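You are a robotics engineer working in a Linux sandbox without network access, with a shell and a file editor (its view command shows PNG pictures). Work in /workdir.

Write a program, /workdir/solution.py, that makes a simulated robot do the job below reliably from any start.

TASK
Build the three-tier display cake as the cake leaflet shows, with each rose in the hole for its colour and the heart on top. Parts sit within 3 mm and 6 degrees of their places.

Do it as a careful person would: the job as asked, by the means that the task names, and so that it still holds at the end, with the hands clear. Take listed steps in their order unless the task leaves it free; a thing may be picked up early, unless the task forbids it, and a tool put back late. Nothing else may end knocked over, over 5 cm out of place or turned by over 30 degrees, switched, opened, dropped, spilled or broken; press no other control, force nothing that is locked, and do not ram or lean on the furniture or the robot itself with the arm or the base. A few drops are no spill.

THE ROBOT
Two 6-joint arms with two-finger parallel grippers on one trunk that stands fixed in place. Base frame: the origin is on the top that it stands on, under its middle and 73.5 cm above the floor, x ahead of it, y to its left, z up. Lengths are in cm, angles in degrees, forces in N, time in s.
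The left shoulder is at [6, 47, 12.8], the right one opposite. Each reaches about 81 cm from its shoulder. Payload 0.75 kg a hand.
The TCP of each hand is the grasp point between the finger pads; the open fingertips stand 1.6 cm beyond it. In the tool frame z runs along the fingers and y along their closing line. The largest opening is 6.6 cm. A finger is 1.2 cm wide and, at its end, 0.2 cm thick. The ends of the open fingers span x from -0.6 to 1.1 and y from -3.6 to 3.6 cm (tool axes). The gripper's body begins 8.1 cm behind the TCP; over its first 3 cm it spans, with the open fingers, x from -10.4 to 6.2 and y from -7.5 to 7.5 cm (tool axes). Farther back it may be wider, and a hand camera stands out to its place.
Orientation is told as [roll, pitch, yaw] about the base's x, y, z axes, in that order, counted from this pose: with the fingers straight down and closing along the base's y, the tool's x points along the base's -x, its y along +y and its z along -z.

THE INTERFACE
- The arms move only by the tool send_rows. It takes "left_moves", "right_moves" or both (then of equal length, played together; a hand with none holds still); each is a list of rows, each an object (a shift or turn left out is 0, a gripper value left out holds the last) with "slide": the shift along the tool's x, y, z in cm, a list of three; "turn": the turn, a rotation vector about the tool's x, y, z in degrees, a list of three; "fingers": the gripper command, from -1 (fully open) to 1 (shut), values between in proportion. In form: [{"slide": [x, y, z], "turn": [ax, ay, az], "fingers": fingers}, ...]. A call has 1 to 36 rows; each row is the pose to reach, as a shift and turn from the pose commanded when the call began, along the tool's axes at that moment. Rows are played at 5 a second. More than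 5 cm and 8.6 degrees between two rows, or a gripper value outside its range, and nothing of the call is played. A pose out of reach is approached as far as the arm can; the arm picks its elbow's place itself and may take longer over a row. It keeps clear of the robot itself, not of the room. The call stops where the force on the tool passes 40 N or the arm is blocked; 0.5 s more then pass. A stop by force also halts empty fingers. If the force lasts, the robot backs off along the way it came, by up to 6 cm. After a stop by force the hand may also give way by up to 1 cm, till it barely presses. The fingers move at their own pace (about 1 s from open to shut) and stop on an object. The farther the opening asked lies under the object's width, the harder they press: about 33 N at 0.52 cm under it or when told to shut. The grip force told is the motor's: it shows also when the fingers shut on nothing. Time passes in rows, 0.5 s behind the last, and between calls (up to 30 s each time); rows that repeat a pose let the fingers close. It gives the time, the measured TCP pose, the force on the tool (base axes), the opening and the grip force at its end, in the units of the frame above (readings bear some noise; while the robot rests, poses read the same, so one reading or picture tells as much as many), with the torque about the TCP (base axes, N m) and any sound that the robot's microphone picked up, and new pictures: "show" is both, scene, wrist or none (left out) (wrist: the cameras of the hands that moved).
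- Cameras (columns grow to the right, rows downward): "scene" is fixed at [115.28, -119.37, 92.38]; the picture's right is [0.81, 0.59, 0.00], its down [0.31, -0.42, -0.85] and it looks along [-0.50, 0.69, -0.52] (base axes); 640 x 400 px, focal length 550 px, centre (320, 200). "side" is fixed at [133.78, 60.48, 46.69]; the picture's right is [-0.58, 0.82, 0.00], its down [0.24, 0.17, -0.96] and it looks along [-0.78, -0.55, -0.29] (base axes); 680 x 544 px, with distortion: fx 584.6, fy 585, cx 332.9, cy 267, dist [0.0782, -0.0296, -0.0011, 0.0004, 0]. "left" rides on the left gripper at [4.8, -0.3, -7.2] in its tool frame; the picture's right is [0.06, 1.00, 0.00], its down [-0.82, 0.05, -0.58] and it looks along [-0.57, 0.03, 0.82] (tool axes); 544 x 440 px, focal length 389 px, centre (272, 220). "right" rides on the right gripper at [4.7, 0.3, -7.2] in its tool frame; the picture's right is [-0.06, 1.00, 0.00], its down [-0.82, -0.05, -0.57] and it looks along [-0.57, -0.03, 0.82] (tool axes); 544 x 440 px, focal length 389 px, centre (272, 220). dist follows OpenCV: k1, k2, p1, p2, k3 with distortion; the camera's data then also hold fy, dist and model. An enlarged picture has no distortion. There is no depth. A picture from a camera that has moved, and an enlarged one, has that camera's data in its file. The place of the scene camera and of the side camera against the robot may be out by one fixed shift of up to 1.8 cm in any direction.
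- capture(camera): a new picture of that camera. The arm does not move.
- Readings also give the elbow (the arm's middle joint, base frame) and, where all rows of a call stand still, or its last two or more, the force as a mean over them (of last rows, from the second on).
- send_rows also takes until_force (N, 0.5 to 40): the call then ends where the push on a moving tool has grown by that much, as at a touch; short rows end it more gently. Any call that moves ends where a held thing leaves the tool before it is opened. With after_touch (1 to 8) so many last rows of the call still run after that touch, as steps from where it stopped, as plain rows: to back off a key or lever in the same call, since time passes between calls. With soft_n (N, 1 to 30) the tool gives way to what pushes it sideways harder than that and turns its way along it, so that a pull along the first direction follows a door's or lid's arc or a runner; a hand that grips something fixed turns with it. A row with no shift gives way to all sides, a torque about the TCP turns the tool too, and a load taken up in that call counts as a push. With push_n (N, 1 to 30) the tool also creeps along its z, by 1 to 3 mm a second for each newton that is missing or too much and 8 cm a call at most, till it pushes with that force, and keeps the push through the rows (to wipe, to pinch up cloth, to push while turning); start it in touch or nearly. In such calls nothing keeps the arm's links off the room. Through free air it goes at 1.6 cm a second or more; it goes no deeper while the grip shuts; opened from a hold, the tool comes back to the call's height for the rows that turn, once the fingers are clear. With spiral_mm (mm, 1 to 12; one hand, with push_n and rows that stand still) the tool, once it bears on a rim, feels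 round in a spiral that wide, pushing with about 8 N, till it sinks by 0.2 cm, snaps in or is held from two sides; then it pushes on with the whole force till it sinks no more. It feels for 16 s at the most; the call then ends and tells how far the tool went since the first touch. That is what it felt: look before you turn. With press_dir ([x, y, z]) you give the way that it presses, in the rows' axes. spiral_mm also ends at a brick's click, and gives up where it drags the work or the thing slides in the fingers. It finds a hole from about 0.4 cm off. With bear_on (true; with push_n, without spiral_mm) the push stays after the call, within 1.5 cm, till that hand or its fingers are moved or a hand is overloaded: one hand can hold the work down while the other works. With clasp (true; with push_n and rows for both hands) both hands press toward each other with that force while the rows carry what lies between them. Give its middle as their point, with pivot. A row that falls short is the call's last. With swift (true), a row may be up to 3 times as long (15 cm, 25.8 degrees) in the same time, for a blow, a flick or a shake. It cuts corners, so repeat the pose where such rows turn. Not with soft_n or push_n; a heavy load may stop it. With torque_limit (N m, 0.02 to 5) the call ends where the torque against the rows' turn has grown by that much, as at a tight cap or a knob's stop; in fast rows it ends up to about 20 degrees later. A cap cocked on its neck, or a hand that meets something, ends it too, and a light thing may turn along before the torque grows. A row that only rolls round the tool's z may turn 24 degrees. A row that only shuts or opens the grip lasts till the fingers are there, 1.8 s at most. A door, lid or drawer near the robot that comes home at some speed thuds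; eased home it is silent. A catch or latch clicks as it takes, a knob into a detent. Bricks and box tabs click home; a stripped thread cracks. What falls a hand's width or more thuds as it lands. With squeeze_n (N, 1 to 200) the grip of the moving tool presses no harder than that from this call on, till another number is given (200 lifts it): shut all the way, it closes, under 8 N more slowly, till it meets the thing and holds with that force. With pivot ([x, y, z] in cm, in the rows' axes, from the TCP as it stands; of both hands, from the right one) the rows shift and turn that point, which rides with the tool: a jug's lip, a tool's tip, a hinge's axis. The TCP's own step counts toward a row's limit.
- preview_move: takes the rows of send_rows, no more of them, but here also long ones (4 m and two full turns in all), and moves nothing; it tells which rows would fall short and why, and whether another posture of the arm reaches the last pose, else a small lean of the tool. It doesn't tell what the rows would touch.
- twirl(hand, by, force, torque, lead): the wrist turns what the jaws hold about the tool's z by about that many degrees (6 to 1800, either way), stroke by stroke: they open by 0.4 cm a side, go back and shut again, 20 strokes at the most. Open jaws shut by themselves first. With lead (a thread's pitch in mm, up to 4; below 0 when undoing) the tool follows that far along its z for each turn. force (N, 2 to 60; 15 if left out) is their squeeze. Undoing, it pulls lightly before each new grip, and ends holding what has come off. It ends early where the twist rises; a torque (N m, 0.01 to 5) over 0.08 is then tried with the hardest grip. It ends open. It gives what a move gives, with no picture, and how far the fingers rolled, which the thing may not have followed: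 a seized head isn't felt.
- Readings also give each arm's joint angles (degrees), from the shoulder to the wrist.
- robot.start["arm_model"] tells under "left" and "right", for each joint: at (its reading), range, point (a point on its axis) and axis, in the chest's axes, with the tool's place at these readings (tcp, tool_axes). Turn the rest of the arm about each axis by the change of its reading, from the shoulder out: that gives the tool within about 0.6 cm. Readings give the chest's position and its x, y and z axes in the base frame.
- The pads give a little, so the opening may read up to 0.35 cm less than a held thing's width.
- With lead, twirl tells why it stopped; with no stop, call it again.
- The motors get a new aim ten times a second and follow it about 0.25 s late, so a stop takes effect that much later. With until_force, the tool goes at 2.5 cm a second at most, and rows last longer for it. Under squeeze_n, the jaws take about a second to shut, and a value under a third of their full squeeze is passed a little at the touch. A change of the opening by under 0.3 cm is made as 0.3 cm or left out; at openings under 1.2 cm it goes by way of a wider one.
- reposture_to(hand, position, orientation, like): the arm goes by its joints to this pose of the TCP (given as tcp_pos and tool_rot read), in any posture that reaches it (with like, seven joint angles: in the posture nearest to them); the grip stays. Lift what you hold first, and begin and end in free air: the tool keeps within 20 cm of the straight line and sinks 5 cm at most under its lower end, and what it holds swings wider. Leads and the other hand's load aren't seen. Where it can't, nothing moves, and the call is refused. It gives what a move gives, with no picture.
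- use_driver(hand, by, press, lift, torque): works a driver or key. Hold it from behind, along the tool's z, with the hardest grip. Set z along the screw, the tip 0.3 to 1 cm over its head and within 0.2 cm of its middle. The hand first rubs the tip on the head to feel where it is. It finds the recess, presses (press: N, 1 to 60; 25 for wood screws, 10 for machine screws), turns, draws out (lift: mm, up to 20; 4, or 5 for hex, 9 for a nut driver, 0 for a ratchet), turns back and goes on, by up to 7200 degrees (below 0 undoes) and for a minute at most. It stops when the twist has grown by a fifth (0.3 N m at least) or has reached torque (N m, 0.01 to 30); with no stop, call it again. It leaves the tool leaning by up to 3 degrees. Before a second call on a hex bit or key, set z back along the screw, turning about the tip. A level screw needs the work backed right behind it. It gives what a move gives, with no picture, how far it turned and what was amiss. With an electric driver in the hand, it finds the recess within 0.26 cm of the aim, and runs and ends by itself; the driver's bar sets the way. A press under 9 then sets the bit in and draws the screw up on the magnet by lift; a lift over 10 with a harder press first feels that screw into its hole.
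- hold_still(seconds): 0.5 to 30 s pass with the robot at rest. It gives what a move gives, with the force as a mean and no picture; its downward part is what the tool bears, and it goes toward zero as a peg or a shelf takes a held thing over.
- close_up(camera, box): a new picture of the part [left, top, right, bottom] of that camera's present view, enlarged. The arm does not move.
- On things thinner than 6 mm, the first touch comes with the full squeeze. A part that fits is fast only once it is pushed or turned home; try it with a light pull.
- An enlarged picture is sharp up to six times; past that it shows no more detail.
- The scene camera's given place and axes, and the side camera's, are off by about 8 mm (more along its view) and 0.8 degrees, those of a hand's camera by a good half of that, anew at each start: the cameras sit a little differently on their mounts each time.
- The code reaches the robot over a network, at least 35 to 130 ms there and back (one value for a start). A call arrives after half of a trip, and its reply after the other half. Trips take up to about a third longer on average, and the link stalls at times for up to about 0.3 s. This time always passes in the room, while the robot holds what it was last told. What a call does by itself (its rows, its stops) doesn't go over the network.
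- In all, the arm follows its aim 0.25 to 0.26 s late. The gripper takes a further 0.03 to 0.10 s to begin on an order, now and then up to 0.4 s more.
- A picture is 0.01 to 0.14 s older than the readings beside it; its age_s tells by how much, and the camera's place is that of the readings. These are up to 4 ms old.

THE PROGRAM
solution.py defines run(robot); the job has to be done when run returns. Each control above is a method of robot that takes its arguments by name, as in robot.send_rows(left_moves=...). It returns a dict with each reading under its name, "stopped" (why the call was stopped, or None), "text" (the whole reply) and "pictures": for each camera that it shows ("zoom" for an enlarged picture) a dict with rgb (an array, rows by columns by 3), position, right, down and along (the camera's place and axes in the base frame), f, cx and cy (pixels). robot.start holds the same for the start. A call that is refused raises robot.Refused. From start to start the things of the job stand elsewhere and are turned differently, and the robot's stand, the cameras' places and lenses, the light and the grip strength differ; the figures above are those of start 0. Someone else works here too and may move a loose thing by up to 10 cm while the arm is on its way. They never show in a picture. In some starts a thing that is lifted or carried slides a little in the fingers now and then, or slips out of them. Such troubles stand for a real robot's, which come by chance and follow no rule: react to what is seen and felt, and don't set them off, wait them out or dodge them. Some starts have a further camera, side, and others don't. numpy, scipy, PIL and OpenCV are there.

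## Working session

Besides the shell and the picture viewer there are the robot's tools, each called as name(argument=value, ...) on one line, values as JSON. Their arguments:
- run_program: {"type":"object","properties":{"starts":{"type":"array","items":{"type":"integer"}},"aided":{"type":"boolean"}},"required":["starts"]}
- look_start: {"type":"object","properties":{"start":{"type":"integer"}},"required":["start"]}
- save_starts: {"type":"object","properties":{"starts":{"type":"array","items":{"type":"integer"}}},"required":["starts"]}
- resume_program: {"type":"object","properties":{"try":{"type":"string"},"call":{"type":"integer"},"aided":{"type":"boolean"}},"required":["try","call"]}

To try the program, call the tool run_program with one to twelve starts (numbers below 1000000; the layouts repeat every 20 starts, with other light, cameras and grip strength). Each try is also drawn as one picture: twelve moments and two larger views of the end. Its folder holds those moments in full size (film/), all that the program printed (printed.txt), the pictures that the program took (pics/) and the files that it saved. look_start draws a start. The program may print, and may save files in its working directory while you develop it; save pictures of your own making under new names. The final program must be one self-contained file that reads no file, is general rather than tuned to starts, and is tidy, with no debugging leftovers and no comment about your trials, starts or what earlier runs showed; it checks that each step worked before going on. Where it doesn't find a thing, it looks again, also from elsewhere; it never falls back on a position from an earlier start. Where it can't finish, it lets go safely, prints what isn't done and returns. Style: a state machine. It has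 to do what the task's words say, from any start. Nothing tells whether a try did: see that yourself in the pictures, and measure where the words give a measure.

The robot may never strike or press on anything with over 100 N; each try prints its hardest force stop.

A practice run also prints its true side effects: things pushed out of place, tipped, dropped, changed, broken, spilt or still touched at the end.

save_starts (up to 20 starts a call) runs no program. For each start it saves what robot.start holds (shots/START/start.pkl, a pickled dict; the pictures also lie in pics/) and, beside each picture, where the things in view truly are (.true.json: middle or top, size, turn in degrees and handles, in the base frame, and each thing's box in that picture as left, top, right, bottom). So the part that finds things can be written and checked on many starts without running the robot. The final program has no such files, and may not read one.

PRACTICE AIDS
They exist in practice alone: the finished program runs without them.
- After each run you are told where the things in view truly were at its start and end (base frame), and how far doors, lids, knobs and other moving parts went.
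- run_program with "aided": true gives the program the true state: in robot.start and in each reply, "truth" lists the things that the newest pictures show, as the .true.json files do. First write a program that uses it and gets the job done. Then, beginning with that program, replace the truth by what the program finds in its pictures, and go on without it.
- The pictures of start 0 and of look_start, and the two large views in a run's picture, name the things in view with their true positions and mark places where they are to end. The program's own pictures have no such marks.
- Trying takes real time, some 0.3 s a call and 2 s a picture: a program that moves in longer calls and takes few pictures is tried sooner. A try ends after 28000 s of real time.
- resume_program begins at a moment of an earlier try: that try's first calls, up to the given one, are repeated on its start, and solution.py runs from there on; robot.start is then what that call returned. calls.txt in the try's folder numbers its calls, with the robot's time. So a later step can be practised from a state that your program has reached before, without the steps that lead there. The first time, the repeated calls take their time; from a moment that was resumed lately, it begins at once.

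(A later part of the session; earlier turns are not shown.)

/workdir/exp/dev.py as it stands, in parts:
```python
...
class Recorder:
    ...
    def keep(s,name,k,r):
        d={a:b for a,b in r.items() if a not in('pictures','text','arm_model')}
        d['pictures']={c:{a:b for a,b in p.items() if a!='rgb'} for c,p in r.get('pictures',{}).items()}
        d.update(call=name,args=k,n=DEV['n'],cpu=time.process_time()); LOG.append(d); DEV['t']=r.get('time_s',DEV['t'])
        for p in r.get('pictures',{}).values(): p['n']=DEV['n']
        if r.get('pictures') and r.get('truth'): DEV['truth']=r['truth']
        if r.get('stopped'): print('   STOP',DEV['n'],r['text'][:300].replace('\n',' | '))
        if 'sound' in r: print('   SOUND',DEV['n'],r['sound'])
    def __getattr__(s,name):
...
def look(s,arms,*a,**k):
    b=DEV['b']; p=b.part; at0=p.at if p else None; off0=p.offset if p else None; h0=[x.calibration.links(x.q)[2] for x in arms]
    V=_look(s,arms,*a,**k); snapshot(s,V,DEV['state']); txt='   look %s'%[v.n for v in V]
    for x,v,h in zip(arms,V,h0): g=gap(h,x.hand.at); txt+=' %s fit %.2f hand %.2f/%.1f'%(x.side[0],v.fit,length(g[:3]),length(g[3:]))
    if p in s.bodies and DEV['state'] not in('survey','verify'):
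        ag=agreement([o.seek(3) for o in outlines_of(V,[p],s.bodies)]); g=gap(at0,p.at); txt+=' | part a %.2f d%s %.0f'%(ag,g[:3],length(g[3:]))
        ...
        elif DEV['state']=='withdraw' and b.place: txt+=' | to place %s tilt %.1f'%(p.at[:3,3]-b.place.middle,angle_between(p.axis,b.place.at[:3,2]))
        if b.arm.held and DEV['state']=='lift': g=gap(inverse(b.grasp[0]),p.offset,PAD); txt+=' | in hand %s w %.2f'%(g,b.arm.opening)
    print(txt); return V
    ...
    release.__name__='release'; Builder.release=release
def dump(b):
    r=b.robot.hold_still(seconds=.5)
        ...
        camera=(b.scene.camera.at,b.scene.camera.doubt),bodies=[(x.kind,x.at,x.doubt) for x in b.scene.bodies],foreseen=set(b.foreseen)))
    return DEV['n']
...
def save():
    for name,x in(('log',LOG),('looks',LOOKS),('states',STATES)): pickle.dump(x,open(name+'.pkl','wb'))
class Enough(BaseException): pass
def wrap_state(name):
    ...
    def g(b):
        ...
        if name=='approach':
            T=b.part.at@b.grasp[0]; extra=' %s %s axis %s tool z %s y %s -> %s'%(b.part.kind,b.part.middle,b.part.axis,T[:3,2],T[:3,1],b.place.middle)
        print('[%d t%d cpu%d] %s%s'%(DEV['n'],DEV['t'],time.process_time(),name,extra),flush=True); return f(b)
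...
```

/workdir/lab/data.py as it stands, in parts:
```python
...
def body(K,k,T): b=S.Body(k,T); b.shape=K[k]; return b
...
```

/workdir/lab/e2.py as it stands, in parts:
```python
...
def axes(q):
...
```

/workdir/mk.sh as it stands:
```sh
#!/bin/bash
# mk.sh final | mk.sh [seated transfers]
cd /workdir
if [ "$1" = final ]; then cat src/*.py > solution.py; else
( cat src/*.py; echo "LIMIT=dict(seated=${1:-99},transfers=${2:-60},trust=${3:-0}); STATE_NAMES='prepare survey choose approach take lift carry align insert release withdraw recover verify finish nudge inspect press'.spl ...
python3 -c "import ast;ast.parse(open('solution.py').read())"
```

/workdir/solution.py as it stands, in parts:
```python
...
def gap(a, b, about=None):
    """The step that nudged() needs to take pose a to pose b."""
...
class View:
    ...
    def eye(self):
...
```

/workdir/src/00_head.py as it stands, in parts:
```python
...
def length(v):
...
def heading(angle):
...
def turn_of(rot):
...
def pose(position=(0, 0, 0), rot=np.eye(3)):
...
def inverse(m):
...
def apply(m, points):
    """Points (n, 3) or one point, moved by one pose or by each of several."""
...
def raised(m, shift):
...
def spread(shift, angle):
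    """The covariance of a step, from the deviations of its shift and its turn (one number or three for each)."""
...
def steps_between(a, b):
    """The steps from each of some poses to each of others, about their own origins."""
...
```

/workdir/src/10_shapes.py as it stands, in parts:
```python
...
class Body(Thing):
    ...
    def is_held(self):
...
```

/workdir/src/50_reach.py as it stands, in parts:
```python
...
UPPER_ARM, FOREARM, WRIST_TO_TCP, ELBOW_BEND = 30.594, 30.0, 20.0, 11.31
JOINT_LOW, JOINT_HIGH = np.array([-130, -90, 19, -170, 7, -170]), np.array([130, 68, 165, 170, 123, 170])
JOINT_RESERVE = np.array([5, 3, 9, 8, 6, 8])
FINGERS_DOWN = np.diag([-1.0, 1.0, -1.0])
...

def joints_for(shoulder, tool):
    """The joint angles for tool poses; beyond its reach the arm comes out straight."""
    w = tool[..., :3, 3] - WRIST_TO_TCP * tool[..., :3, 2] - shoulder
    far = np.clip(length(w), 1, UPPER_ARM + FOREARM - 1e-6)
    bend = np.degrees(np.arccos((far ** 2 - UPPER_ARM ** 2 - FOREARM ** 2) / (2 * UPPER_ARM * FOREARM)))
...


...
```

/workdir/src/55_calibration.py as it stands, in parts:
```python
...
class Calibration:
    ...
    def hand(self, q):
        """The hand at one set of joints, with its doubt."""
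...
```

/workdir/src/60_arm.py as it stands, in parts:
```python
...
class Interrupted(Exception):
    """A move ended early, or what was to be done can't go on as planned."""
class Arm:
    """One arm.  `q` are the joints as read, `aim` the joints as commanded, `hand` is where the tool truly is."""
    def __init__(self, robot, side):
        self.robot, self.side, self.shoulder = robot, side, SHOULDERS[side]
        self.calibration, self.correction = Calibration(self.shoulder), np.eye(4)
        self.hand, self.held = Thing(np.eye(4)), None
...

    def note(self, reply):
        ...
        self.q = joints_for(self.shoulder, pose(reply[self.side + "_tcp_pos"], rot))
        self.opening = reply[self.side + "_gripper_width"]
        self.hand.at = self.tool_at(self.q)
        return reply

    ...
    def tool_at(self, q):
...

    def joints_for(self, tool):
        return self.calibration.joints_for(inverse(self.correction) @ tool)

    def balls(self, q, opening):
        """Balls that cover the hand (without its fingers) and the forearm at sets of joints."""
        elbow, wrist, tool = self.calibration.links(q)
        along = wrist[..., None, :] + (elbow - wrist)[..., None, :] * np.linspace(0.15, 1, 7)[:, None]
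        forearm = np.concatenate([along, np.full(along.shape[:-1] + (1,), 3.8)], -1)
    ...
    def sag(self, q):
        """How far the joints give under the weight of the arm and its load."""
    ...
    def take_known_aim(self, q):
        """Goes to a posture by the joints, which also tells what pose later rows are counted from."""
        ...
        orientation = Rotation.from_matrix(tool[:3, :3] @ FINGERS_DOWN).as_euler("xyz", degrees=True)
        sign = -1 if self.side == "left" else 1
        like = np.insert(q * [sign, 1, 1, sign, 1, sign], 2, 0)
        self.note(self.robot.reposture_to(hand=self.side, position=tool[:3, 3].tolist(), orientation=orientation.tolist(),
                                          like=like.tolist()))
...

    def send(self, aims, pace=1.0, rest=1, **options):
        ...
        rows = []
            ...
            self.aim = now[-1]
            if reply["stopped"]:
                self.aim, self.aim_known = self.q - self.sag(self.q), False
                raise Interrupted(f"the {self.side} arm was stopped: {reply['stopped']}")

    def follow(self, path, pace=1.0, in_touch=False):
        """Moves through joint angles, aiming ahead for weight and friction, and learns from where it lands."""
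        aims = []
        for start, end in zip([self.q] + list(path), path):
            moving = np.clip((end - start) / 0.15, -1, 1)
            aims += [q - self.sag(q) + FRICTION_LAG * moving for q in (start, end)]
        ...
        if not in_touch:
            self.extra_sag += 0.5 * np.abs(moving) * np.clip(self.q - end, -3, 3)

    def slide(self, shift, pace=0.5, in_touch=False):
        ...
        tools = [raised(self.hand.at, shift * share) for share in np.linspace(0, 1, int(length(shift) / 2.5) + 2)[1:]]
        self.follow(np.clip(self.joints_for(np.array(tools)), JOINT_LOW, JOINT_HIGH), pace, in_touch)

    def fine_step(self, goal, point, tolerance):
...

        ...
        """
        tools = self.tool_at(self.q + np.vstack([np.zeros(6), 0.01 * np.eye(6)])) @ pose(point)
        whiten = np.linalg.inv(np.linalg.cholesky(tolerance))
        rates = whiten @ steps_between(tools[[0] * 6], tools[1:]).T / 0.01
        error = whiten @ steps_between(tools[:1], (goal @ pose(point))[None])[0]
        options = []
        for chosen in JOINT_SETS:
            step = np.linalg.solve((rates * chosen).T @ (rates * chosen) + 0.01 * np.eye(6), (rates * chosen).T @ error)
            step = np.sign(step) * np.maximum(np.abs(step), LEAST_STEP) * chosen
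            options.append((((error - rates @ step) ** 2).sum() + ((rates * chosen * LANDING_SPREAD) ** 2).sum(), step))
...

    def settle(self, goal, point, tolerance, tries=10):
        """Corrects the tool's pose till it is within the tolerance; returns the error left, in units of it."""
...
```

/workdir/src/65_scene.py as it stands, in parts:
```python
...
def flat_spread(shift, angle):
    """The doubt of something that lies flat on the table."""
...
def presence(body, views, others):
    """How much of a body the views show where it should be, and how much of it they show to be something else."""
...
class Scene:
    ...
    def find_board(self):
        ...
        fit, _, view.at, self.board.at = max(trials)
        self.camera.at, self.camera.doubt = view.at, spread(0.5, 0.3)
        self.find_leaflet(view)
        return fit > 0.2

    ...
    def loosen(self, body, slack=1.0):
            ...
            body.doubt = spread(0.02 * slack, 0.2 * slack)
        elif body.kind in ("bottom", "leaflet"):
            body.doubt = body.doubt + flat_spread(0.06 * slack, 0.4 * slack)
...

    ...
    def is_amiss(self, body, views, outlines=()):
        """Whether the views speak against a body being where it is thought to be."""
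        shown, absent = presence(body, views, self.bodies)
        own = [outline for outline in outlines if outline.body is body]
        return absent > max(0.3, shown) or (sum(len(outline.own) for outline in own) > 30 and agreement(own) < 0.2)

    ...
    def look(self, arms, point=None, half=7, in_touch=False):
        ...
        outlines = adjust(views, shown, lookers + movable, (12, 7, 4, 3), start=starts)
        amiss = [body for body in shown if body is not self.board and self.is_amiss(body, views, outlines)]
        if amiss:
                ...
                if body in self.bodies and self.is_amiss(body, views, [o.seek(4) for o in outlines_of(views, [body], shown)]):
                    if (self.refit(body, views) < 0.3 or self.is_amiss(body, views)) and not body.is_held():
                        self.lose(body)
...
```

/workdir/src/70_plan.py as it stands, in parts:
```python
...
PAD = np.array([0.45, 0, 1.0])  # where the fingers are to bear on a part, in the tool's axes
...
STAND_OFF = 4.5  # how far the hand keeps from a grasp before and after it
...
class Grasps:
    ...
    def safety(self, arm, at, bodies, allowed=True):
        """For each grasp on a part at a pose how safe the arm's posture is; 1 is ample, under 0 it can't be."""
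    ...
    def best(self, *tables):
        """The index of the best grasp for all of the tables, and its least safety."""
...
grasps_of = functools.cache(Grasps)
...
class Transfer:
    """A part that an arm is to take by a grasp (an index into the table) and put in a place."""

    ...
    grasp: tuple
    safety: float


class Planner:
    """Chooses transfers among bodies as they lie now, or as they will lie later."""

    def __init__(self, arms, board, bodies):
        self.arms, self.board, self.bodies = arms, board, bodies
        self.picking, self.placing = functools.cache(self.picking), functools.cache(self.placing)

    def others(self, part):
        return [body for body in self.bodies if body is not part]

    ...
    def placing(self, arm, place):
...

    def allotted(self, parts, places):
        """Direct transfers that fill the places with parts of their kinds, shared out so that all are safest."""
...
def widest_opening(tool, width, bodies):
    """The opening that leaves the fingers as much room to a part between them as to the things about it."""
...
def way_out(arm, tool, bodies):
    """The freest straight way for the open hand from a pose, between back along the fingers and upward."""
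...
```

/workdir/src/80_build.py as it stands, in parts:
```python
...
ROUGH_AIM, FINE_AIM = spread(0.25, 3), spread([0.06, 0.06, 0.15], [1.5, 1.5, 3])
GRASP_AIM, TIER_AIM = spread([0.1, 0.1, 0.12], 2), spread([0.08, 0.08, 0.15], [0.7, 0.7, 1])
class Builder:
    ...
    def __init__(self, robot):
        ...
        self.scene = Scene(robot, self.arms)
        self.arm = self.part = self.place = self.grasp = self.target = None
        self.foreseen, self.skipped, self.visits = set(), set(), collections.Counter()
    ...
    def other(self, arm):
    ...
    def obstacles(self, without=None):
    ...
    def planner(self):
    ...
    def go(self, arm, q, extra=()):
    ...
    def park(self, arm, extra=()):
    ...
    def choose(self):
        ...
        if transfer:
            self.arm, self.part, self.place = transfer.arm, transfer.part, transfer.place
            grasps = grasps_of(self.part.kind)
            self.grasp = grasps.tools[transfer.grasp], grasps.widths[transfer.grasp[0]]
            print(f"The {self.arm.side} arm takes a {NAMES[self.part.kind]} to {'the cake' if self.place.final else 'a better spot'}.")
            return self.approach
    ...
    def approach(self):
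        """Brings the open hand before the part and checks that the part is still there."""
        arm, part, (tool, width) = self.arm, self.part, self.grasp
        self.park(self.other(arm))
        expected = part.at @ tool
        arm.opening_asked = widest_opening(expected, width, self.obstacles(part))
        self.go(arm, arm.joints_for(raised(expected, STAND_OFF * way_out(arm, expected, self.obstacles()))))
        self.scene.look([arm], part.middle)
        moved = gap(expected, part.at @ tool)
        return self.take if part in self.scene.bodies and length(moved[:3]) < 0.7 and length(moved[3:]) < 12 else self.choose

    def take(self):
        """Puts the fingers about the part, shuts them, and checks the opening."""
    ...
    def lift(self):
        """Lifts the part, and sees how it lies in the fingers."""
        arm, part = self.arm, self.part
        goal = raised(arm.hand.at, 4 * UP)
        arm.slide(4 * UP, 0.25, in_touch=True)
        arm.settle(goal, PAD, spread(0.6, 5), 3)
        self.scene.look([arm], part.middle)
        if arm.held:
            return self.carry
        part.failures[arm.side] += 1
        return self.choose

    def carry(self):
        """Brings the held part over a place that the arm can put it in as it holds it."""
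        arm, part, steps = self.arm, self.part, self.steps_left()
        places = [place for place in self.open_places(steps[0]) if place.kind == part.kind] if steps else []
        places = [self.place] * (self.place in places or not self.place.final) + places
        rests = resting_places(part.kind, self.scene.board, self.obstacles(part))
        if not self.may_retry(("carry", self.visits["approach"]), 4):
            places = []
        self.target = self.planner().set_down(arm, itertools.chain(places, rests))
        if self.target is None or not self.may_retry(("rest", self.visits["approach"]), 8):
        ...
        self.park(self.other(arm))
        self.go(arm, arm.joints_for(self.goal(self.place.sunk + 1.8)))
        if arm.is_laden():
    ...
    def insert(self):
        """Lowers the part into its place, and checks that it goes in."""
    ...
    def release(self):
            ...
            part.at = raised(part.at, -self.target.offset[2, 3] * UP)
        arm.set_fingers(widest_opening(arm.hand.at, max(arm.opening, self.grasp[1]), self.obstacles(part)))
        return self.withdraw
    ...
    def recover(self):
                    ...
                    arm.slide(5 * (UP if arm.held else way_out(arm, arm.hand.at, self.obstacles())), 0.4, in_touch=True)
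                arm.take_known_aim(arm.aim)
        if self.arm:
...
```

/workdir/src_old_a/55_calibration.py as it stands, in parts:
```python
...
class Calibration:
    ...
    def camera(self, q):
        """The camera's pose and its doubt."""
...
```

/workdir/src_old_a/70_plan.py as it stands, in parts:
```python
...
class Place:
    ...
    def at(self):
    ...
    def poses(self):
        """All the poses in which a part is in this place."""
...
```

```bash
cd /workdir && sed -n '/^\[415.*approach/,/^\[565/p' runs/015_start1/trace.txt | cut -c1-190; python3 lab/calls.py 015_start1 326 342 | sed 's/\[.right.*//; s/\["right.*//'
```

```text
[415 t565 cpu103] approach red [ 65.36 -49.2    1.12] axis [-0.05  0.99  0.15] tool z [-0.07 -0.66 -0.75] y [-0.92  0.33 -0.21] -> [37.87 -1.26  5.32]
   look [417, 418] r fit 0.68 hand 0.03/0.0 | part a 0.68 d[-0.04  0.05  0.05] 4
[418 t569 cpu103] take
   look [420, 421] r fit 0.72 hand 0.02/0.0 | part a 0.73 d[-0.01  0.03  0.08] 7
[427 t585 cpu104] lift
   look [432, 433] r fit 0.44 hand 0.00/0.0 | part a 0.44 d[0.   0.01 0.01] 0 | in hand [-0.91  0.   -0.69 -0.   -0.11  0.  ] w 2.30
[433 t594 cpu104] carry
   look [437, 438] r fit 0.15 hand 0.00/0.0 | part a 0.22 d[ 0. -0.  0.] 0 | to target [-1.07  0.45 -0.22] tilt 8.8
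[438 t609 cpu105] align
   look [449, 450] r fit 0.06 hand 0.00/0.0 | part a 0.08 d[-0. -0.  0.] 0 | to target [-0.13  0.02 -0.07] tilt 2.3
   look [457, 458] r fit 0.20 hand 0.00/0.0 | part a 0.09 d[-0. -0.  0.] 0 | to target [-0.12  0.02  0.21] tilt 2.2
[458 t633 cpu106] insert
   look [460, 461] r fit 0.31 hand 0.43/0.5 | part a 0.17 d[ 0.33 -0.15  0.24] 0 | to target [ 0.25 -0.14  0.43] tilt 2.8
[461 t635 cpu106] release
[462 t638 cpu106] withdraw
   look [464, 465] r fit 0.57 hand 0.09/0.2 | part a 0.33 d[ 0.15  0.45 -0.44] 1 | to place [ 0.41  0.3  -0.02] tilt 3.6
[466 t642 cpu106] choose RESUME 466
The right arm takes a red rose to the cake.
[466 t642 cpu107] approach red [61.98 -0.93  2.52] axis [ 0.06 -1.    0.  ] tool z [ 0.07  0.74 -0.67] y [0.98 0.06 0.17] -> [36.71 -0.76  5.32]
   look [468, 469] r fit 0.31 hand 0.08/0.1 | part a 0.28 d[-0.09  0.07 -0.1 ] 4
[469 t644 cpu107] take
   look [473, 474] r fit 0.23 hand 0.00/0.0 | part a 0.33 d[-0.06  0.02 -0.11] 3
[480 t660 cpu108] lift
   look [485, 486] r fit 0.16 hand 0.00/0.0 | part a 0.23 d[-0. -0.  0.] 0 | in hand [ 0.39 -0.   -0.13 -0.   -1.26  0.  ] w 2.43
[486 t666 cpu108] carry
   look [489, 490] r fit 0.36 hand 0.11/0.3 | part a 0.27 d[ 0.12  0.02 -0.03] 0 | to target [2.16 3.12 5.57] tilt 3.1
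[490 t675 cpu109] align
[490 t675 cpu109] carry
   look [492, 493] r fit 0.46 hand 0.10/0.3 | part a 0.25 d[-0.02 -0.01 -0.  ] 0 | to target [1.75 2.93 6.26] tilt 3.7
[493 t679 cpu110] align
[493 t679 cpu110] carry
   look [495, 496] r fit 0.44 hand 0.07/0.3 | part a 0.26 d[-0.02  0.01  0.02] 0 | to target [1.3  2.79 6.88] tilt 4.6
[496 t683 cpu110] align
[496 t683 cpu110] carry
   look [498, 499] r fit 0.44 hand 0.08/0.3 | part a 0.27 d[ 0.02 -0.02 -0.01] 0 | to target [0.96 2.44 6.59] tilt 4.1
[499 t686 cpu111] align
[499 t686 cpu111] carry
   look [502, 503] r fit 0.20 hand 0.00/0.0 | part a 0.24 d[-0.03  0.02  0.06] 0 | to target [2.26 0.87 6.1 ] tilt 3.5
[503 t693 cpu112] align
[503 t693 cpu112] carry
   look [505, 506] r fit 0.21 hand 0.00/0.0 | part a 0.28 d[ 0. -0. -0.] 0 | to target [1.46 0.65 5.12] tilt 2.3
[506 t695 cpu112] align
   look [516, 517] r fit 0.18 hand 0.00/0.0 | part a 0.26 d[-0. -0. -0.] 0 | to target [-0.03 -0.01  2.18] tilt 1.9
[517 t707 cpu112] insert
   look [520, 521] r fit 0.25 hand 0.59/1.3 | part a 0.31 d[0.28 0.37 0.42] 1 | to target [0.31 0.45 1.3 ] tilt 1.3
The red rose doesn't go in.
[522 t713 cpu113] carry
   look [524, 525] r fit 0.17 hand 0.00/0.0 | part a 0.26 d[-0.28 -0.33 -0.41] 1 | to target [ 0.16 -0.26  3.57] tilt 0.9
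[525 t714 cpu113] align
   look [533, 534] r fit 0.18 hand 0.00/0.0 | part a 0.27 d[-0. -0. -0.] 0 | to target [ 0.07 -0.02  1.95] tilt 0.9
[534 t723 cpu114] insert
   look [536, 537] r fit 0.25 hand 0.00/0.0 | part a 0.31 d[-0. -0. -0.] 0 | to target [0.11 0.18 1.03] tilt 1.3
   look [539, 540] r fit 0.21 hand 0.00/0.0 | part a 0.37 d[-0. -0. -0.] 0 | to target [0.13 0.02 0.13] tilt 1.9
[540 t727 cpu114] release
[541 t729 cpu114] withdraw
   look [543, 544] r fit 0.14 hand 0.00/0.0 | part a 0.00 d[ 0. -0.  0.] 0 | to place [ 0. -0.  0.] tilt 0.0
[545 t733 cpu115] choose RESUME 545
The right arm takes a red rose to the cake.
[545 t733 cpu115] approach red [ 51.46 -34.74   3.17] axis [-0.  0.  1.] tool z [-0.55  0.22 -0.81] y [-0.37 -0.93  0.  ] -> [36.72 -0.77  5.33]
   look [548, 549] r fit 0.09 hand 0.00/0.0 | part a 0.00 d[ 0.05 -0.02  0.  ] 0
[549 t742 cpu116] take
   look [552, 553] r fit 0.08 hand 0.00/0.0 | part a 0.01 d[ 0.05 -0.02  0.  ] 0
The fingers stopped at 0.00 cm, not at about 2.6 cm.
[556 t753 cpu116] release
[557 t756 cpu116] withdraw
   look [559, 560] r fit 0.09 hand 0.00/0.0 | part a 0.00 d[-0.  0.  0.] 0 | to place [ 14.89 -33.95  -4.  ] tilt 0.6
The red rose does not sit in its place.
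[561 t760 cpu117] choose RESUME 561
The right arm takes a red rose to the cake.
[561 t760 cpu117] approach red [ 51.57 -34.71   3.18] axis [-0.01 -0.    1.  ] tool z [-0.38 -0.44 -0.81] y [ 0.75 -0.66  0.01] -> [36.7  -0.75  5.33]
The red rose is not where it was.
   look [564, 565] r fit 0.05 hand 0.00/0.0
[565 t770 cpu118] choose
326 t455 send r rows 20 tcp [39.08 -9.72 13.03] q [ 39.3   8.8 113.1  64.4  25.9 -82.2] aim  F [ 0. -0.  1.] w 2.4  
329 t457 send r rows 4 tcp [38.63 -9.76 11.24] q [ 39.3  10.6 113.2  63.3  27.  -82.5] aim  F [-2. -2.  0.] w 2.4  
330 t458 send r rows 3 tcp [38.7  -9.73 11.27] q [ 39.3  10.6 113.2  63.6  26.9 -82.6] aim  F [0. 0. 0.] w 2.4  
331 t459 send r rows 3 tcp [38.69 -9.76 11.24] q [ 39.3  10.6 113.2  63.3  26.9 -81.4] aim  F [-1. -1. -1.] w 2.4  
332 t460 send r rows 3 tcp [38.75 -9.71 11.33] q [ 39.3  10.6 113.2  64.1  26.7 -82.3] aim  F [-1.  0.  0.] w 2.4  
333 t462 send r rows 3 tcp [38.7  -9.77 11.27] q [ 39.3  10.6 113.2  63.4  26.8 -82.5] aim  F [-2.  0. -0.] w 2.4  
334 t463 send r rows 3 tcp [38.69 -9.67 11.36] q [ 39.3  10.6 113.2  64.2  26.9 -81.4] aim  F [-0.  0. -0.] w 2.4  
335 t464 send r rows 3 tcp [38.69 -9.8  11.2 ] q [ 39.3  10.6 113.2  63.   26.9 -81.5] aim  F [-0. -0. -1.] w 2.4  
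336 t465 send r rows 3 tcp [38.74 -9.74 11.31] q [ 39.3  10.6 113.2  63.8  26.8 -81.7] aim  F [-0.  0. -0.] w 2.4  
337 t466 send r rows 3 tcp [38.74 -9.65 11.38] q [ 39.3  10.6 113.2  64.4  26.8 -83.7] aim  F [1. 1. 0.] w 2.4  
338 t467 send r rows 3 tcp [38.51 -9.7  11.25] q [ 39.3  10.6 113.2  63.6  27.4 -82.8] aim  F [-1. -1. -0.] w 2.4  
341 t469 send r rows 3 tcp [38.78 -9.67 11.37] q [ 39.3  10.6 113.2  64.5  26.7 -83.2] aim  F [ 0.  0. -0.] w 2.4  
342 t471 send r rows 3 tcp [38.64 -9.73 11.29] q [ 39.3  10.6 113.2  63.6  27.  -83.3] aim  F [ 1.  1. -0.] w 2.4  
```

```bash
cd /workdir && (python3 lab/calls.py 015_start1 416 442; python3 lab/calls.py 015_start1 474 506) | sed 's/\[.right_mean.*//; s/\["right joints.*//'
```

```text
416 t569 send r rows 14 tcp [ 62.43 -49.12   6.44] q [ 10.7  59.4  33.2 -39.5  98.8 -56. ] aim  F [-7. -1. -1.] w 4.54  
419 t571 send r rows 5 tcp [ 62.37 -48.65   3.83] q [ 11.4  63.5  30.9 -40.3  99.6 -56.6] aim  F [-2. -1.  0.] w 4.54  
422 t574 send r rows 8 tcp [ 61.37 -49.06   1.75] q [ 11.4  70.4  22.9 -42.4 106.1 -62. ] aim  F [-2. -1.  2.] w 4.54  
423 t576 send r rows 7 tcp [ 61.71 -49.06   1.58] q [ 11.3  70.7  22.3 -42.3 105.4 -63.2] aim  F [-4. -1.  3.] w 4.54  
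424 t577 send r rows 7 tcp [ 61.6  -49.06   1.63] q [ 11.4  69.5  24.7 -42.3 104.5 -61.7] aim  F [10.  2.  5.] w 4.54  ['right hand out of reach, approached as far as the arm can', "right joints allow a turn about the tool's z of"]
425 t579 send r rows 7 tcp [ 61.16 -49.16   1.81] q [ 11.4  69.1  25.5 -42.5 105.3 -61.6] aim  F [ 8.  1. 12.] w 4.54  
426 t582 send r rows 8 tcp [ 60.71 -49.22   1.76] q [ 11.2  68.6  26.6 -41.9 106.  -62.4] aim  F [ 9.  1. 16.] w 4.54  
427 t585 send r rows 7 tcp [ 60.76 -49.27   1.72] q [ 11.2  68.6  26.5 -41.9 105.8 -62.8] aim  F [ 6.  0. 15.] w 2.3  ['left_mean force', 'right_mean force', "right joints allow a turn about the tool's z of"]
428 t588 send r rows 10 tcp [ 58.71 -49.49   3.38] q [ 11.2  69.1  24.6 -43.7 113.7 -71.3] aim  F [-3. -0. -1.] w 2.3  
429 t590 send r rows 10 tcp [ 58.46 -49.57   3.03] q [ 11.1  69.1  25.5 -43.7 113.8 -71.2] aim  F [-1. -1.  0.] w 2.3  
430 t592 send r rows 9 tcp [ 59.05 -49.46   3.72] q [ 11.1  68.9  23.8 -43.3 113.3 -70.1] aim  F [-6.  0.  1.] w 2.3  
431 t594 send r rows 6 tcp [ 59.4  -49.51   3.18] q [ 11.1  68.6  25.2 -43.1 111.2 -68.4] aim  F [ 6.  1. -0.] w 2.3  
434 t600 send r rows 22 tcp [ 62.44 -31.44  19.02] q [18.7 49.1 20.6 -9.8 99.3  8.1] aim  F [ 1.  1. -0.] w 2.3  
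435 t605 send r rows 22 tcp [ 59.59 -12.57  17.58] q [25.3 49.8 27.3 24.6 80.6 87.4] aim  F [ 1. -0.  1.] w 2.3  
436 t609 send r rows 19 tcp [58.11 -2.92  3.16] q [ 29.   65.7  31.1  48.   63.7 123.3] aim  F [-3. -1.  2.] w 2.3  
439 t612 send r rows 9 tcp [58.6  -3.    3.31] q [ 28.4  67.3  28.7  49.8  64.4 122.8] aim  F [7. 3. 8.] w 2.21  
440 t615 send r rows 9 tcp [58.95 -3.09  3.28] q [ 28.5  65.5  32.3  49.7  61.2 122.5] aim  F [9. 4. 5.] w 2.21  
441 t617 send r rows 8 tcp [58.82 -3.29  3.07] q [ 28.6  67.3  28.   46.8  64.5 128.3] aim  F [-6. -3.  1.] w 2.21  
442 t618 send r rows 5 tcp [58.92 -3.19  2.96] q [ 28.6  66.4  30.2  47.8  62.5 130.1] aim  F [4. 2. 6.] w 2.18  
475 t652 send r rows 7 tcp [58.81 -4.35  3.07] q [ 29.4  66.4  26.2  37.8  67.2 100.6] aim  F [4. 1. 4.] w 4.58  
476 t653 send r rows 5 tcp [58.86 -4.35  3.05] q [ 29.2  66.1  27.1  38.6  66.5 100.7] aim  F [-4. -3.  3.] w 4.58  
477 t654 send r rows 3 tcp [58.9  -4.3   3.06] q [ 29.2  66.1  27.1  38.8  66.3 100.1] aim  F [-7. -4.  3.] w 4.58  
478 t655 send r rows 3 tcp [59.1  -4.14  3.1 ] q [29.1 65.9 28.1 40.  64.9 98.8] aim  F [5. 0. 7.] w 4.58  
479 t657 send r rows 3 tcp [58.97 -4.29  3.1 ] q [29.1 66.  27.7 39.4 65.8 98.8] aim  F [-5. -3.  1.] w 4.54  
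480 t660 send r rows 7 tcp [59.05 -4.35  2.92] q [29.  65.7 28.6 39.6 64.9 98.5] aim  F [4. 2. 6.] w 2.43  ['left_mean force', 'right_mean force', "right joints allow a turn about the tool's z of"]
481 t662 send r rows 8 tcp [58.58 -4.74  4.35] q [ 29.1  65.6  25.3  37.5  69.7 102.5] aim  F [-2. -1. -2.] w 2.43  
482 t664 send r rows 6 tcp [58.68 -4.8   5.01] q [ 29.1  64.2  26.9  37.4  68.8 102.1] aim  F [ 6.  3. -1.] w 2.43  
483 t666 send r rows 5 tcp [58.58 -4.67  6.2 ] q [ 29.1  64.1  25.   37.6  70.3 103. ] aim  F [-2. -1. -1.] w 2.43  
484 t667 send r rows 3 tcp [58.88 -4.52  6.19] q [ 29.1  64.1  25.4  37.8  69.1 102.4] aim  F [-0. -0. -2.] w 2.43  
487 t672 send r rows 22 tcp [43.01  0.89 23.19] q [54.3 25.3 62.  -7.2 54.7 62.4] aim  F [5. 3. 2.] w 2.43  
488 t676 send r rows 14 tcp [35.68  0.67 15.87] q [ 64.8  18.3  89.3 -32.9  37.2  52.8] aim  F [1. 1. 1.] w 2.43  
491 t680 send r rows 13 tcp [35.25  0.47 15.57] q [ 64.8  17.1  92.2 -34.   34.   52. ] aim  F [ 0. -0.  1.] w 2.43  
494 t684 send r rows 12 tcp [34.86  0.23 16.17] q [ 64.8  15.7  93.4 -33.5  33.1  51.7] aim  F [-0. -0.  1.] w 2.43  
497 t686 send r rows 8 tcp [34.5  -0.07 15.89] q [ 64.8  15.   94.9 -33.2  32.2  50.3] aim  F [1. 1. 2.] w 2.43  
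500 t692 send r rows 22 tcp [ 50.24 -27.89  16.66] q [ 32.2   2.7 112.3 -49.3  29.4  71.9] aim  F [1. 0. 0.] w 2.43  
501 t694 send r rows 5 tcp [ 50.39 -35.33  11.39] q [ 24.2   4.8 118.7 -54.9  27.6  78.7] aim  F [-0.  0.  2.] w 2.43  
504 t696 send r rows 4 tcp [ 49.67 -35.54  10.41] q [ 24.2   4.8 120.4 -55.3  26.9  79.4] aim  F [1. 0. 1.] w 2.43  
```

```bash
cd /workdir && python3 - <<'E'
def sub(f,*pairs):
    s=open(f).read()
    for a,b in zip(pairs[::2],pairs[1::2]):
        assert s.count(a)==1,(f,a,s.count(a)); s=s.replace(a,b)
    open(f,'w').write(s)
import inspect; open('lab/ed.py','w').write('''def sub(f,*pairs):
    s=open(f).read()
    for a,b in zip(pairs[::2],pairs[1::2]):
        assert s.count(a)==1,(f,a,s.count(a)); s=s.replace(a,b)
    open(f,'w').write(s)
''')
sub('src/50_reach.py',
'np.array([-130, -90, 19, -170, 7, -170])','np.array([-130, -90, 20, -170, 7, -170])',
'np.array([5, 3, 9, 8, 6, 8])','np.array([5, 3, 12, 8, 6, 8])',
'''def joints_for(shoulder, tool):
    """The joint angles for tool poses; beyond its reach the arm comes out straight."""''','''def joints_for(shoulder, tool, least_bend=0.1):
    """The joint angles for tool poses.  A wrist that lies too far out is drawn in till the elbow has the least bend."""''',
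'far = np.clip(length(w), 1, UPPER_ARM + FOREARM - 1e-6)','far = np.clip(length(w), 1, length(UPPER_ARM * heading(0) + FOREARM * heading(least_bend)))')
sub('src/55_calibration.py',
'''    def joints_for(self, tool):
        return joints_for(np.zeros(3), inverse(self.base) @ tool @ inverse(self.tip)) - self.values[:6]''',
'''    def joints_for(self, tool, *least_bend):
        return joints_for(np.zeros(3), inverse(self.base) @ tool @ inverse(self.tip), *least_bend) - self.values[:6]''')
sub('src/60_arm.py',
'LIFTS = ','MOST_SAG = np.array([0.6, 1.0, 1.0, 0.8, 0.8, 0.8])  # how far an aim may be corrected; more would lean on something\nLIFTS = ',
'''        self.opening = reply[self.side + "_gripper_width"]
''','''        self.is_twisted = np.abs(np.delete(reply[self.side + "_joint angles"], 2) * self.signs - self.q).max() > 6
        self.opening = reply[self.side + "_gripper_width"]
''',
'''        self.calibration, self.correction =''','''        self.signs = np.array([-1, 1, 1, -1, 1, -1] if side == "left" else [1] * 6)  # of the joints' readings
        self.calibration, self.correction =''',
'''        return self.calibration.joints_for(inverse(self.correction) @ tool)
''','''        return self.calibration.joints_for(inverse(self.correction) @ tool)

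    def nearest_joints(self, tool, least_bend=8):
        """The joints for a pose of the tool, or for the nearest one that the arm can take."""
        return np.clip(self.calibration.joints_for(inverse(self.correction) @ tool, least_bend), JOINT_LOW - 2, JOINT_HIGH + 2)
''',
'''        sign = -1 if self.side == "left" else 1
        like = np.insert(q * [sign, 1, 1, sign, 1, sign], 2, 0)
''','''        like = np.insert(q * self.signs, 2, 0)
''',
'''            if reply["stopped"]:
                self.aim, self.aim_known = self.q - self.sag(self.q), False
                raise Interrupted(f"the {self.side} arm was stopped: {reply['stopped']}")''',
'''            if reply["stopped"] or self.is_twisted:
                self.aim, self.aim_known = self.q - self.sag(self.q), False
                raise Interrupted(f"the {self.side} arm: {reply['stopped'] or 'it has taken another posture'}")''',
'''        aims = []
        for start, end in zip([self.q] + list(path), path):''','''        aims = []
        self.extra_sag *= 1 - min(np.abs(path[-1] - self.q).max() / 60, 0.5)
        for start, end in zip([self.q] + list(path), path):''',
'''            self.extra_sag += 0.5 * np.abs(moving) * np.clip(self.q - end, -3, 3)''','''            self.extra_sag = np.clip(self.extra_sag + 0.5 * np.abs(moving) * (self.q - end), -MOST_SAG, MOST_SAG)''',
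'self.follow(np.clip(self.joints_for(np.array(tools)), JOINT_LOW, JOINT_HIGH), pace, in_touch)','self.follow(self.nearest_joints(np.array(tools)), pace, in_touch)',
'''        tools = self.tool_at(self.q + np.vstack([np.zeros(6), 0.01 * np.eye(6)])) @ pose(point)
        whiten = np.linalg.inv(np.linalg.cholesky(tolerance))
        rates = whiten @ steps_between(tools[[0] * 6], tools[1:]).T / 0.01
        error = whiten @ steps_between(tools[:1], (goal @ pose(point))[None])[0]
        options = []
''','''        wanted = self.nearest_joints(goal) - self.q
        tools = self.tool_at(self.q + wanted / 2 + np.vstack([np.zeros(6), 0.01 * np.eye(6)])) @ pose(point)
        rates = np.linalg.solve(np.linalg.cholesky(tolerance), steps_between(tools[[0] * 6], tools[1:]).T / 0.01)
        error, options = rates @ wanted, []
''',
'''            step = np.linalg.solve((rates * chosen).T @ (rates * chosen) + 0.01 * np.eye(6), (rates * chosen).T @ error)
''','''            step = np.linalg.solve((rates * chosen).T @ (rates * chosen) + 0.3 * np.eye(6), (rates * chosen).T @ error + 0.3 * wanted)
''')
sub('src/70_plan.py',
'''    def allotted(''','''    def amended(self, transfer, tool):
        """The transfer by the best of the grasps that are like a pose of the tool."""
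        arm, part, grasps = transfer.arm, transfer.part, grasps_of(transfer.part.kind)
        apart = length(turn_of((inverse(tool) @ part.at @ grasps.tools)[..., :3, :3].reshape(-1, 3, 3))).reshape(grasps.allowed.shape)
        like = grasps.allowed & (apart < 15) & (grasps.widths == transfer.width)[:, None]
        picking = np.minimum(grasps.safety(arm, part.at, self.others(part), like), 1.3) * (1 - apart.clip(0, 15) / 40)
        return Transfer(arm, part, transfer.place, *grasps.best(picking, self.placing(arm, transfer.place).clip(0.05)))

    def allotted(''',
'''    safety: float

''','''    safety: float

    @property
    def tool(self):
        """The tool's pose in the part's axes."""
        return grasps_of(self.part.kind).tools[self.grasp]

    @property
    def width(self):
        return grasps_of(self.part.kind).widths[self.grasp[0]]

''')
sub('src/80_build.py',
'self.arm = self.part = self.place = self.grasp = self.target = None','self.transfer = self.arm = self.part = self.place = self.target = None',
'''            self.arm, self.part, self.place = transfer.arm, transfer.part, transfer.place
            grasps = grasps_of(self.part.kind)
            self.grasp = grasps.tools[transfer.grasp], grasps.widths[transfer.grasp[0]]
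''','''            self.transfer, self.arm, self.part, self.place = transfer, transfer.arm, transfer.part, transfer.place
''',
'''        arm, part, (tool, width) = self.arm, self.part, self.grasp
        self.park(self.other(arm))
        expected = part.at @ tool
        arm.opening_asked = widest_opening(expected, width, self.obstacles(part))
        self.go(arm, arm.joints_for(raised(expected, STAND_OFF * way_out(arm, expected, self.obstacles()))))
        self.scene.look([arm], part.middle)
        moved = gap(expected, part.at @ tool)
''','''        arm, part = self.arm, self.part
        self.park(self.other(arm))
        expected = part.at @ self.transfer.tool
        arm.opening_asked = widest_opening(expected, self.transfer.width, self.obstacles(part))
        self.go(arm, arm.nearest_joints(raised(expected, STAND_OFF * way_out(arm, expected, self.obstacles()))))
        self.scene.look([arm], part.middle)
        moved = gap(expected, part.at @ self.transfer.tool, part.middle)
''',
'''        arm, part, (tool, width) = self.arm, self.part, self.grasp
        way = way_out(arm, part.at @ tool, self.obstacles())
        arm.settle(raised(part.at @ tool, 2 * way), PAD, ROUGH_AIM)
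        self.scene.look([arm], part.middle)
        if part not in self.scene.bodies:
            return self.withdraw
        arm.follow([arm.joints_for(part.at @ tool)], 0.3)
        arm.settle(part.at @ tool, PAD, GRASP_AIM, 4)
''','''        arm, part = self.arm, self.part
        for _ in range(3):
            self.transfer = self.planner().amended(self.transfer, arm.hand.at)
            if self.transfer.safety <= 0:
                part.failures[arm.side] += 1
                return self.withdraw
            tool, width = self.transfer.tool, self.transfer.width
            goal = part.at @ tool
            arm.opening_asked = widest_opening(goal, width, self.obstacles(part))
            arm.settle(raised(goal, 2 * way_out(arm, goal, self.obstacles())), PAD, ROUGH_AIM)
            self.scene.look([arm], part.middle)
            if part not in self.scene.bodies:
                return self.withdraw
            moved = gap(goal, part.at @ tool, apply(goal, PAD))
            if length(moved[:3]) < 0.3 and length(moved[3:]) < 4:
                break
        arm.follow([arm.nearest_joints(raised(goal, moved[:3]))], 0.3)
        arm.settle(raised(goal, moved[:3]), PAD, GRASP_AIM, 4)
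''',
'self.go(arm, arm.joints_for(self.goal(self.place.sunk + 1.8)))','self.go(arm, arm.nearest_joints(self.goal(self.place.sunk + 1.8)))',
'max(arm.opening, self.grasp[1])','max(arm.opening, self.transfer.width)',
'arm.take_known_aim(arm.aim)','arm.take_known_aim(arm.nearest_joints(arm.hand.at, 30) - arm.sag(arm.q))')
sub('src/65_scene.py',
'amiss = [body for body in shown if body is not self.board and self.is_amiss(body, views, outlines)]','amiss = [body for body in shown if self.is_amiss(body, views, outlines)]',
'and not body.is_held():','and not body.is_held() and body is not self.board:',
'''        elif body.kind in ("bottom", "leaflet"):''','''        elif body.kind in ("bottom", "leaflet", "board"):''',
'''        shown, absent = presence(body, views, self.bodies)
''','''        shown, absent = (1, 0) if body is self.board else presence(body, views, self.bodies)
''',
'''        self.camera.at, self.camera.doubt = view.at, spread(0.5, 0.3)
''','''        self.camera.at, self.camera.doubt, self.board.doubt = view.at, spread(0.5, 0.3), flat_spread(0.1, 0.1)
''')
sub('exp/dev.py','g=gap(inverse(b.grasp[0]),p.offset,PAD)','g=gap(inverse(b.transfer.tool),p.offset,PAD)','T=b.part.at@b.grasp[0]; extra=\' %s %s axis %s tool z %s y %s -> %s\'%(b.part.kind,b.part.middle,b.part.axis,T[:3,2],T[:3,1],b.place.middle)',
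'T=b.part.at@b.transfer.tool; extra=\' %s %s axis %s tool z %s y %s -> %s safety %.2f w %.1f\'%(b.part.kind,b.part.middle,b.part.axis,T[:3,2],T[:3,1],b.place.middle,b.transfer.safety,b.transfer.width)',
"print('   STOP',DEV['n'],r['text'][:300].replace('\\n',' | '))","print('   STOP',DEV['n'],r['stopped'])",
"def dump(b):","""MOVES=[]; _follow=Arm.follow
def follow(a,path,pace=1.,in_touch=False):
    q0=a.q.copy(); _follow(a,path,pace,in_touch); g=gap(a.tool_at(path[-1]),a.hand.at)
    MOVES.append(dict(n=DEV['n'],side=a.side,q0=q0,end=np.array(path[-1]),q=a.q.copy(),aim=a.aim.copy(),extra=a.extra_sag.copy(),held=a.held and a.held.kind,state=DEV['state'],off=g))
    if length(g[:3])>.8: print('   MISSED',DEV['n'],g,'q',a.q,'err',a.q-path[-1],'extra',a.extra_sag)
Arm.follow=follow
def dump(b):""",
"('states',STATES)","('states',STATES),('moves',MOVES)")
E
cat lab/label.py | cut -c1-260; cat lab/l1.py | cut -c1-260; ls data | head -50; du -sh data runs; df -h /workdir | tail -1; ./mk.sh 16 26 1
```

```text
from runs import *
PAL=np.array([(40,40,40),(120,70,140),(200,150,90),(0,0,0),(230,230,230),(150,20,70),(220,170,0),(255,110,0),(255,220,90),(0,140,140),(255,0,0),(255,150,220),(255,255,0),(120,200,255),(0,60,255),(0,255,255),(190,0,0),(255,90,170),(190,190,0),(0,220,0),(255,80,
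def render(v,B,step=1):
    w,h=v.size; xs,ys=np.meshgrid(np.arange(0,w,step)+(step-1)/2,np.arange(0,h,step)+(step-1)/2); R=v.rays(np.stack([xs,ys],-1)).reshape(-1,3)
    out=[S.cast_all(list(B)+v.screens(),v.eye,R[i:i+8000]) for i in range(0,len(R),8000)]
    far,l,idx=[np.concatenate(x).reshape(xs.shape) for x in zip(*out)]
    return np.maximum(l,0).astype(np.uint8),far,idx
def ball_mask(v,balls,far):
    m=np.zeros(far.shape,np.uint8)
    for *c,r in balls:
        c=np.array(c); z=v.local(c)[2]
        if z<r+.5: continue
        t=np.zeros_like(m); p=v.project(c); d=S.length(c-v.eye)
        if np.abs(p).max()>3000: continue
        cv2.circle(t,tuple(int(x) for x in p),int(r*v.f/z*d/z)+1,1,-1); m|=t&(far>d-r)
    return m>0
def arm_balls(d,side,grow=1.2):
    T=read_pose(d,side); w=d[side+'_gripper_width']; sh=S.SHOULDERS[side]; e,wr_,_=S.links(sh,S.joints_for(sh,T))
    b=np.vstack([S.moved_balls(T,S.palm_balls(w)),S.moved_balls(T,S.finger_balls(w)[::4])]+[[[*(a+(b-a)*t),4.5] for t in np.linspace(0,1,7)] for a,b in((sh,e),(e,wr_))]+[[[*sh[:2],z,10] for z in(0,8)]]); b[:,3]+=grow; return b
class Writer:
    def __init__(s,name): s.f=open(f'/workdir/data/{name}.bin','wb'); s.name=name; s.idx=[]; s.rng=np.random.default_rng(0)
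    def add(s,rgb,l):
        spots={}
        for c in np.unique(l):
            if c==255: continue
            y,x=np.nonzero(l==c)
            if len(x)<12: continue
            i=s.rng.integers(len(x),size=30); spots[int(c)]=(np.column_stack([x[i],y[i]]).astype(np.int16),len(x))
        s.idx.append((s.f.tell(),*l.shape,spots)); s.f.write(np.dstack([rgb,l]).tobytes())
    def close(s): s.f.close(); pickle.dump(s.idx,open(f'/workdir/data/{s.name}.idx','wb'))
def blend(rgb,l): return (rgb*.5+PAL[l]*.5).astype(np.uint8)
def set_fingers(v,M): v.riders=[(k,S.inverse(M)@S.pose([0,s*v.opening/2,0])) for k,s in(('finger+',1),('finger-',-1))]
"""refits collected runs with raw edges and writes labels: l1.py name indices"""
from fix1 import *
Wt=Writer(sys.argv[1]); ims=[]; FOOTOK='10 22 4 5 9 14 15 3 27 11'.split()
for r in [COLLECTED[int(i)] for i in sys.argv[2:]]:
    V,B,F=load_fit(r); use_raw(1)
    for b in B:
        if b.kind=='board':
            xy=np.where(np.abs(np.abs(b.at[:2,3]-[45,0])-2.5)<.15,[45,0]+2.5*np.sign(b.at[:2,3]-[45,0]),b.at[:2,3]+[.08,.04]); b.at=S.pose([*xy,0]); b.doubt=S.spread([.03,.03,.001],.001)
        elif b.kind=='leaflet': b.doubt=S.spread([1,1,.001],[.001,.001,2])
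        elif b.t and b.t['tilt'] in(0,180): b.at=from_truth(S.SHAPES,b.t).at; b.doubt=S.spread([.025,.025,.01],[.1,.1,.3])
        else: b.doubt=S.spread(.15,3)
    for v in V: v.doubt=S.spread(.3,.6 if v.cam in('left','right') else .15)
    O=S.adjust(V,B,V+B,(5,4,3))
    for v in V: v.raw=S.agreement([o for o in O if o.view is v])
    bad=[b for b in B if S.agreement([o for o in O if o.body is b])<dict(pillar=.5,heart=.45,top=.4).get(b.kind,.22)]
    F['cams']={v.name:(v.at,v.doubt,v.a) for v in V}; F['raw']={v.name:v.raw for v in V}; F['bodies']=[(b.kind,b.at,b.t) for b in B]; pickle.dump(F,open(f'/workdir/lab/fits/{r}.pkl','wb'))
    n=0; fam=[]
    for k in F['miss']+[b.kind for b in bad if b.kind=='heart']: fam+={'heart':[S.RED,S.PINK,S.HEART,S.PIN,S.YELLOW],'top':[S.ICING,S.TRIM,S.KNOB,S.PLATE,S.PILLAR]}.get(k) or S.SHAPES[k].labels
    for v in V:
        if v.raw<.45 or (v.a<.25 and v.cam in('left','right')) or (v.cam=='scene' and not v.zoom and v.i!=3): continue
        l,far,idx=render(v,B); balls=[[*b.middle,b.shape.radius+.4] for b in bad]
        for (name,c),i in F['moved'].items(): balls+=[[*c,9]]*(v.i>=i-12)
        m=ball_mask(v,balls,np.where(l==S.FINGER,far,far+1.5))
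        for side in('left','right'):
            if side!=v.cam: m|=ball_mask(v,arm_balls(v.reading,side),far)
        top=[b for b in B if b.kind=='top']
        if top and r[9:] not in FOOTOK: m|=ball_mask(v,[[*S.apply(top[0].at,p+[0,0,.3]),1] for p in 2.9*S.heading(np.arange(0,360,20))],far)&~np.isin(l,(S.ICING,S.TRIM,S.KNOB,S.PLATE))
        if fam:
            p=cv2.resize(v.chances[...,fam].sum(2),l.shape[::-1])>.5; p&=~(cv2.dilate(np.isin(l,fam).astype(np.uint8),np.ones((7,7)))>0)&(l!=S.FINGER)
            ys,xs=np.nonzero(p); d=v.rays(np.column_stack([xs,ys])); q=v.eye+d*((v.eye[2]-2)/np.maximum(-d[:,2],1e-3))[:,None]; p[ys,xs]=(q[:,0]>20)&(q[:,0]<78)&(np.abs(q[:,1])<58)
            p=cv2.morphologyEx(p.astype(np.uint8),cv2.MORPH_OPEN,np.ones((4,4))); k=int(np.clip(4.5*v.f/S.length(v.eye-[50,20,0]),15,90))
            m|=cv2.dilate(p,cv2.getStructuringElement(cv2.MORPH_ELLIPSE,(k,k)))>0; del v.chances
        l[m]=255; Wt.add(v.rgb,l); n+=1
        if n%25==7: ims.append(blend(v.rgb,l)[::2,::2][:220,:320])
    print(r,n,'/',len(V),np.percentile([v.raw for v in V],[5,20,50,90]),'bad',[b.kind for b in bad],flush=True)
Wt.close(); wr(sys.argv[1]+'.png',grid(ims,5))
c1a.bin
c1a.idx
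c1b.bin
c1b.idx
v0.bin
v0.idx
1.1G	data
1.1G	runs
/dev/vda        252G  3.7G   78G   5% /
```

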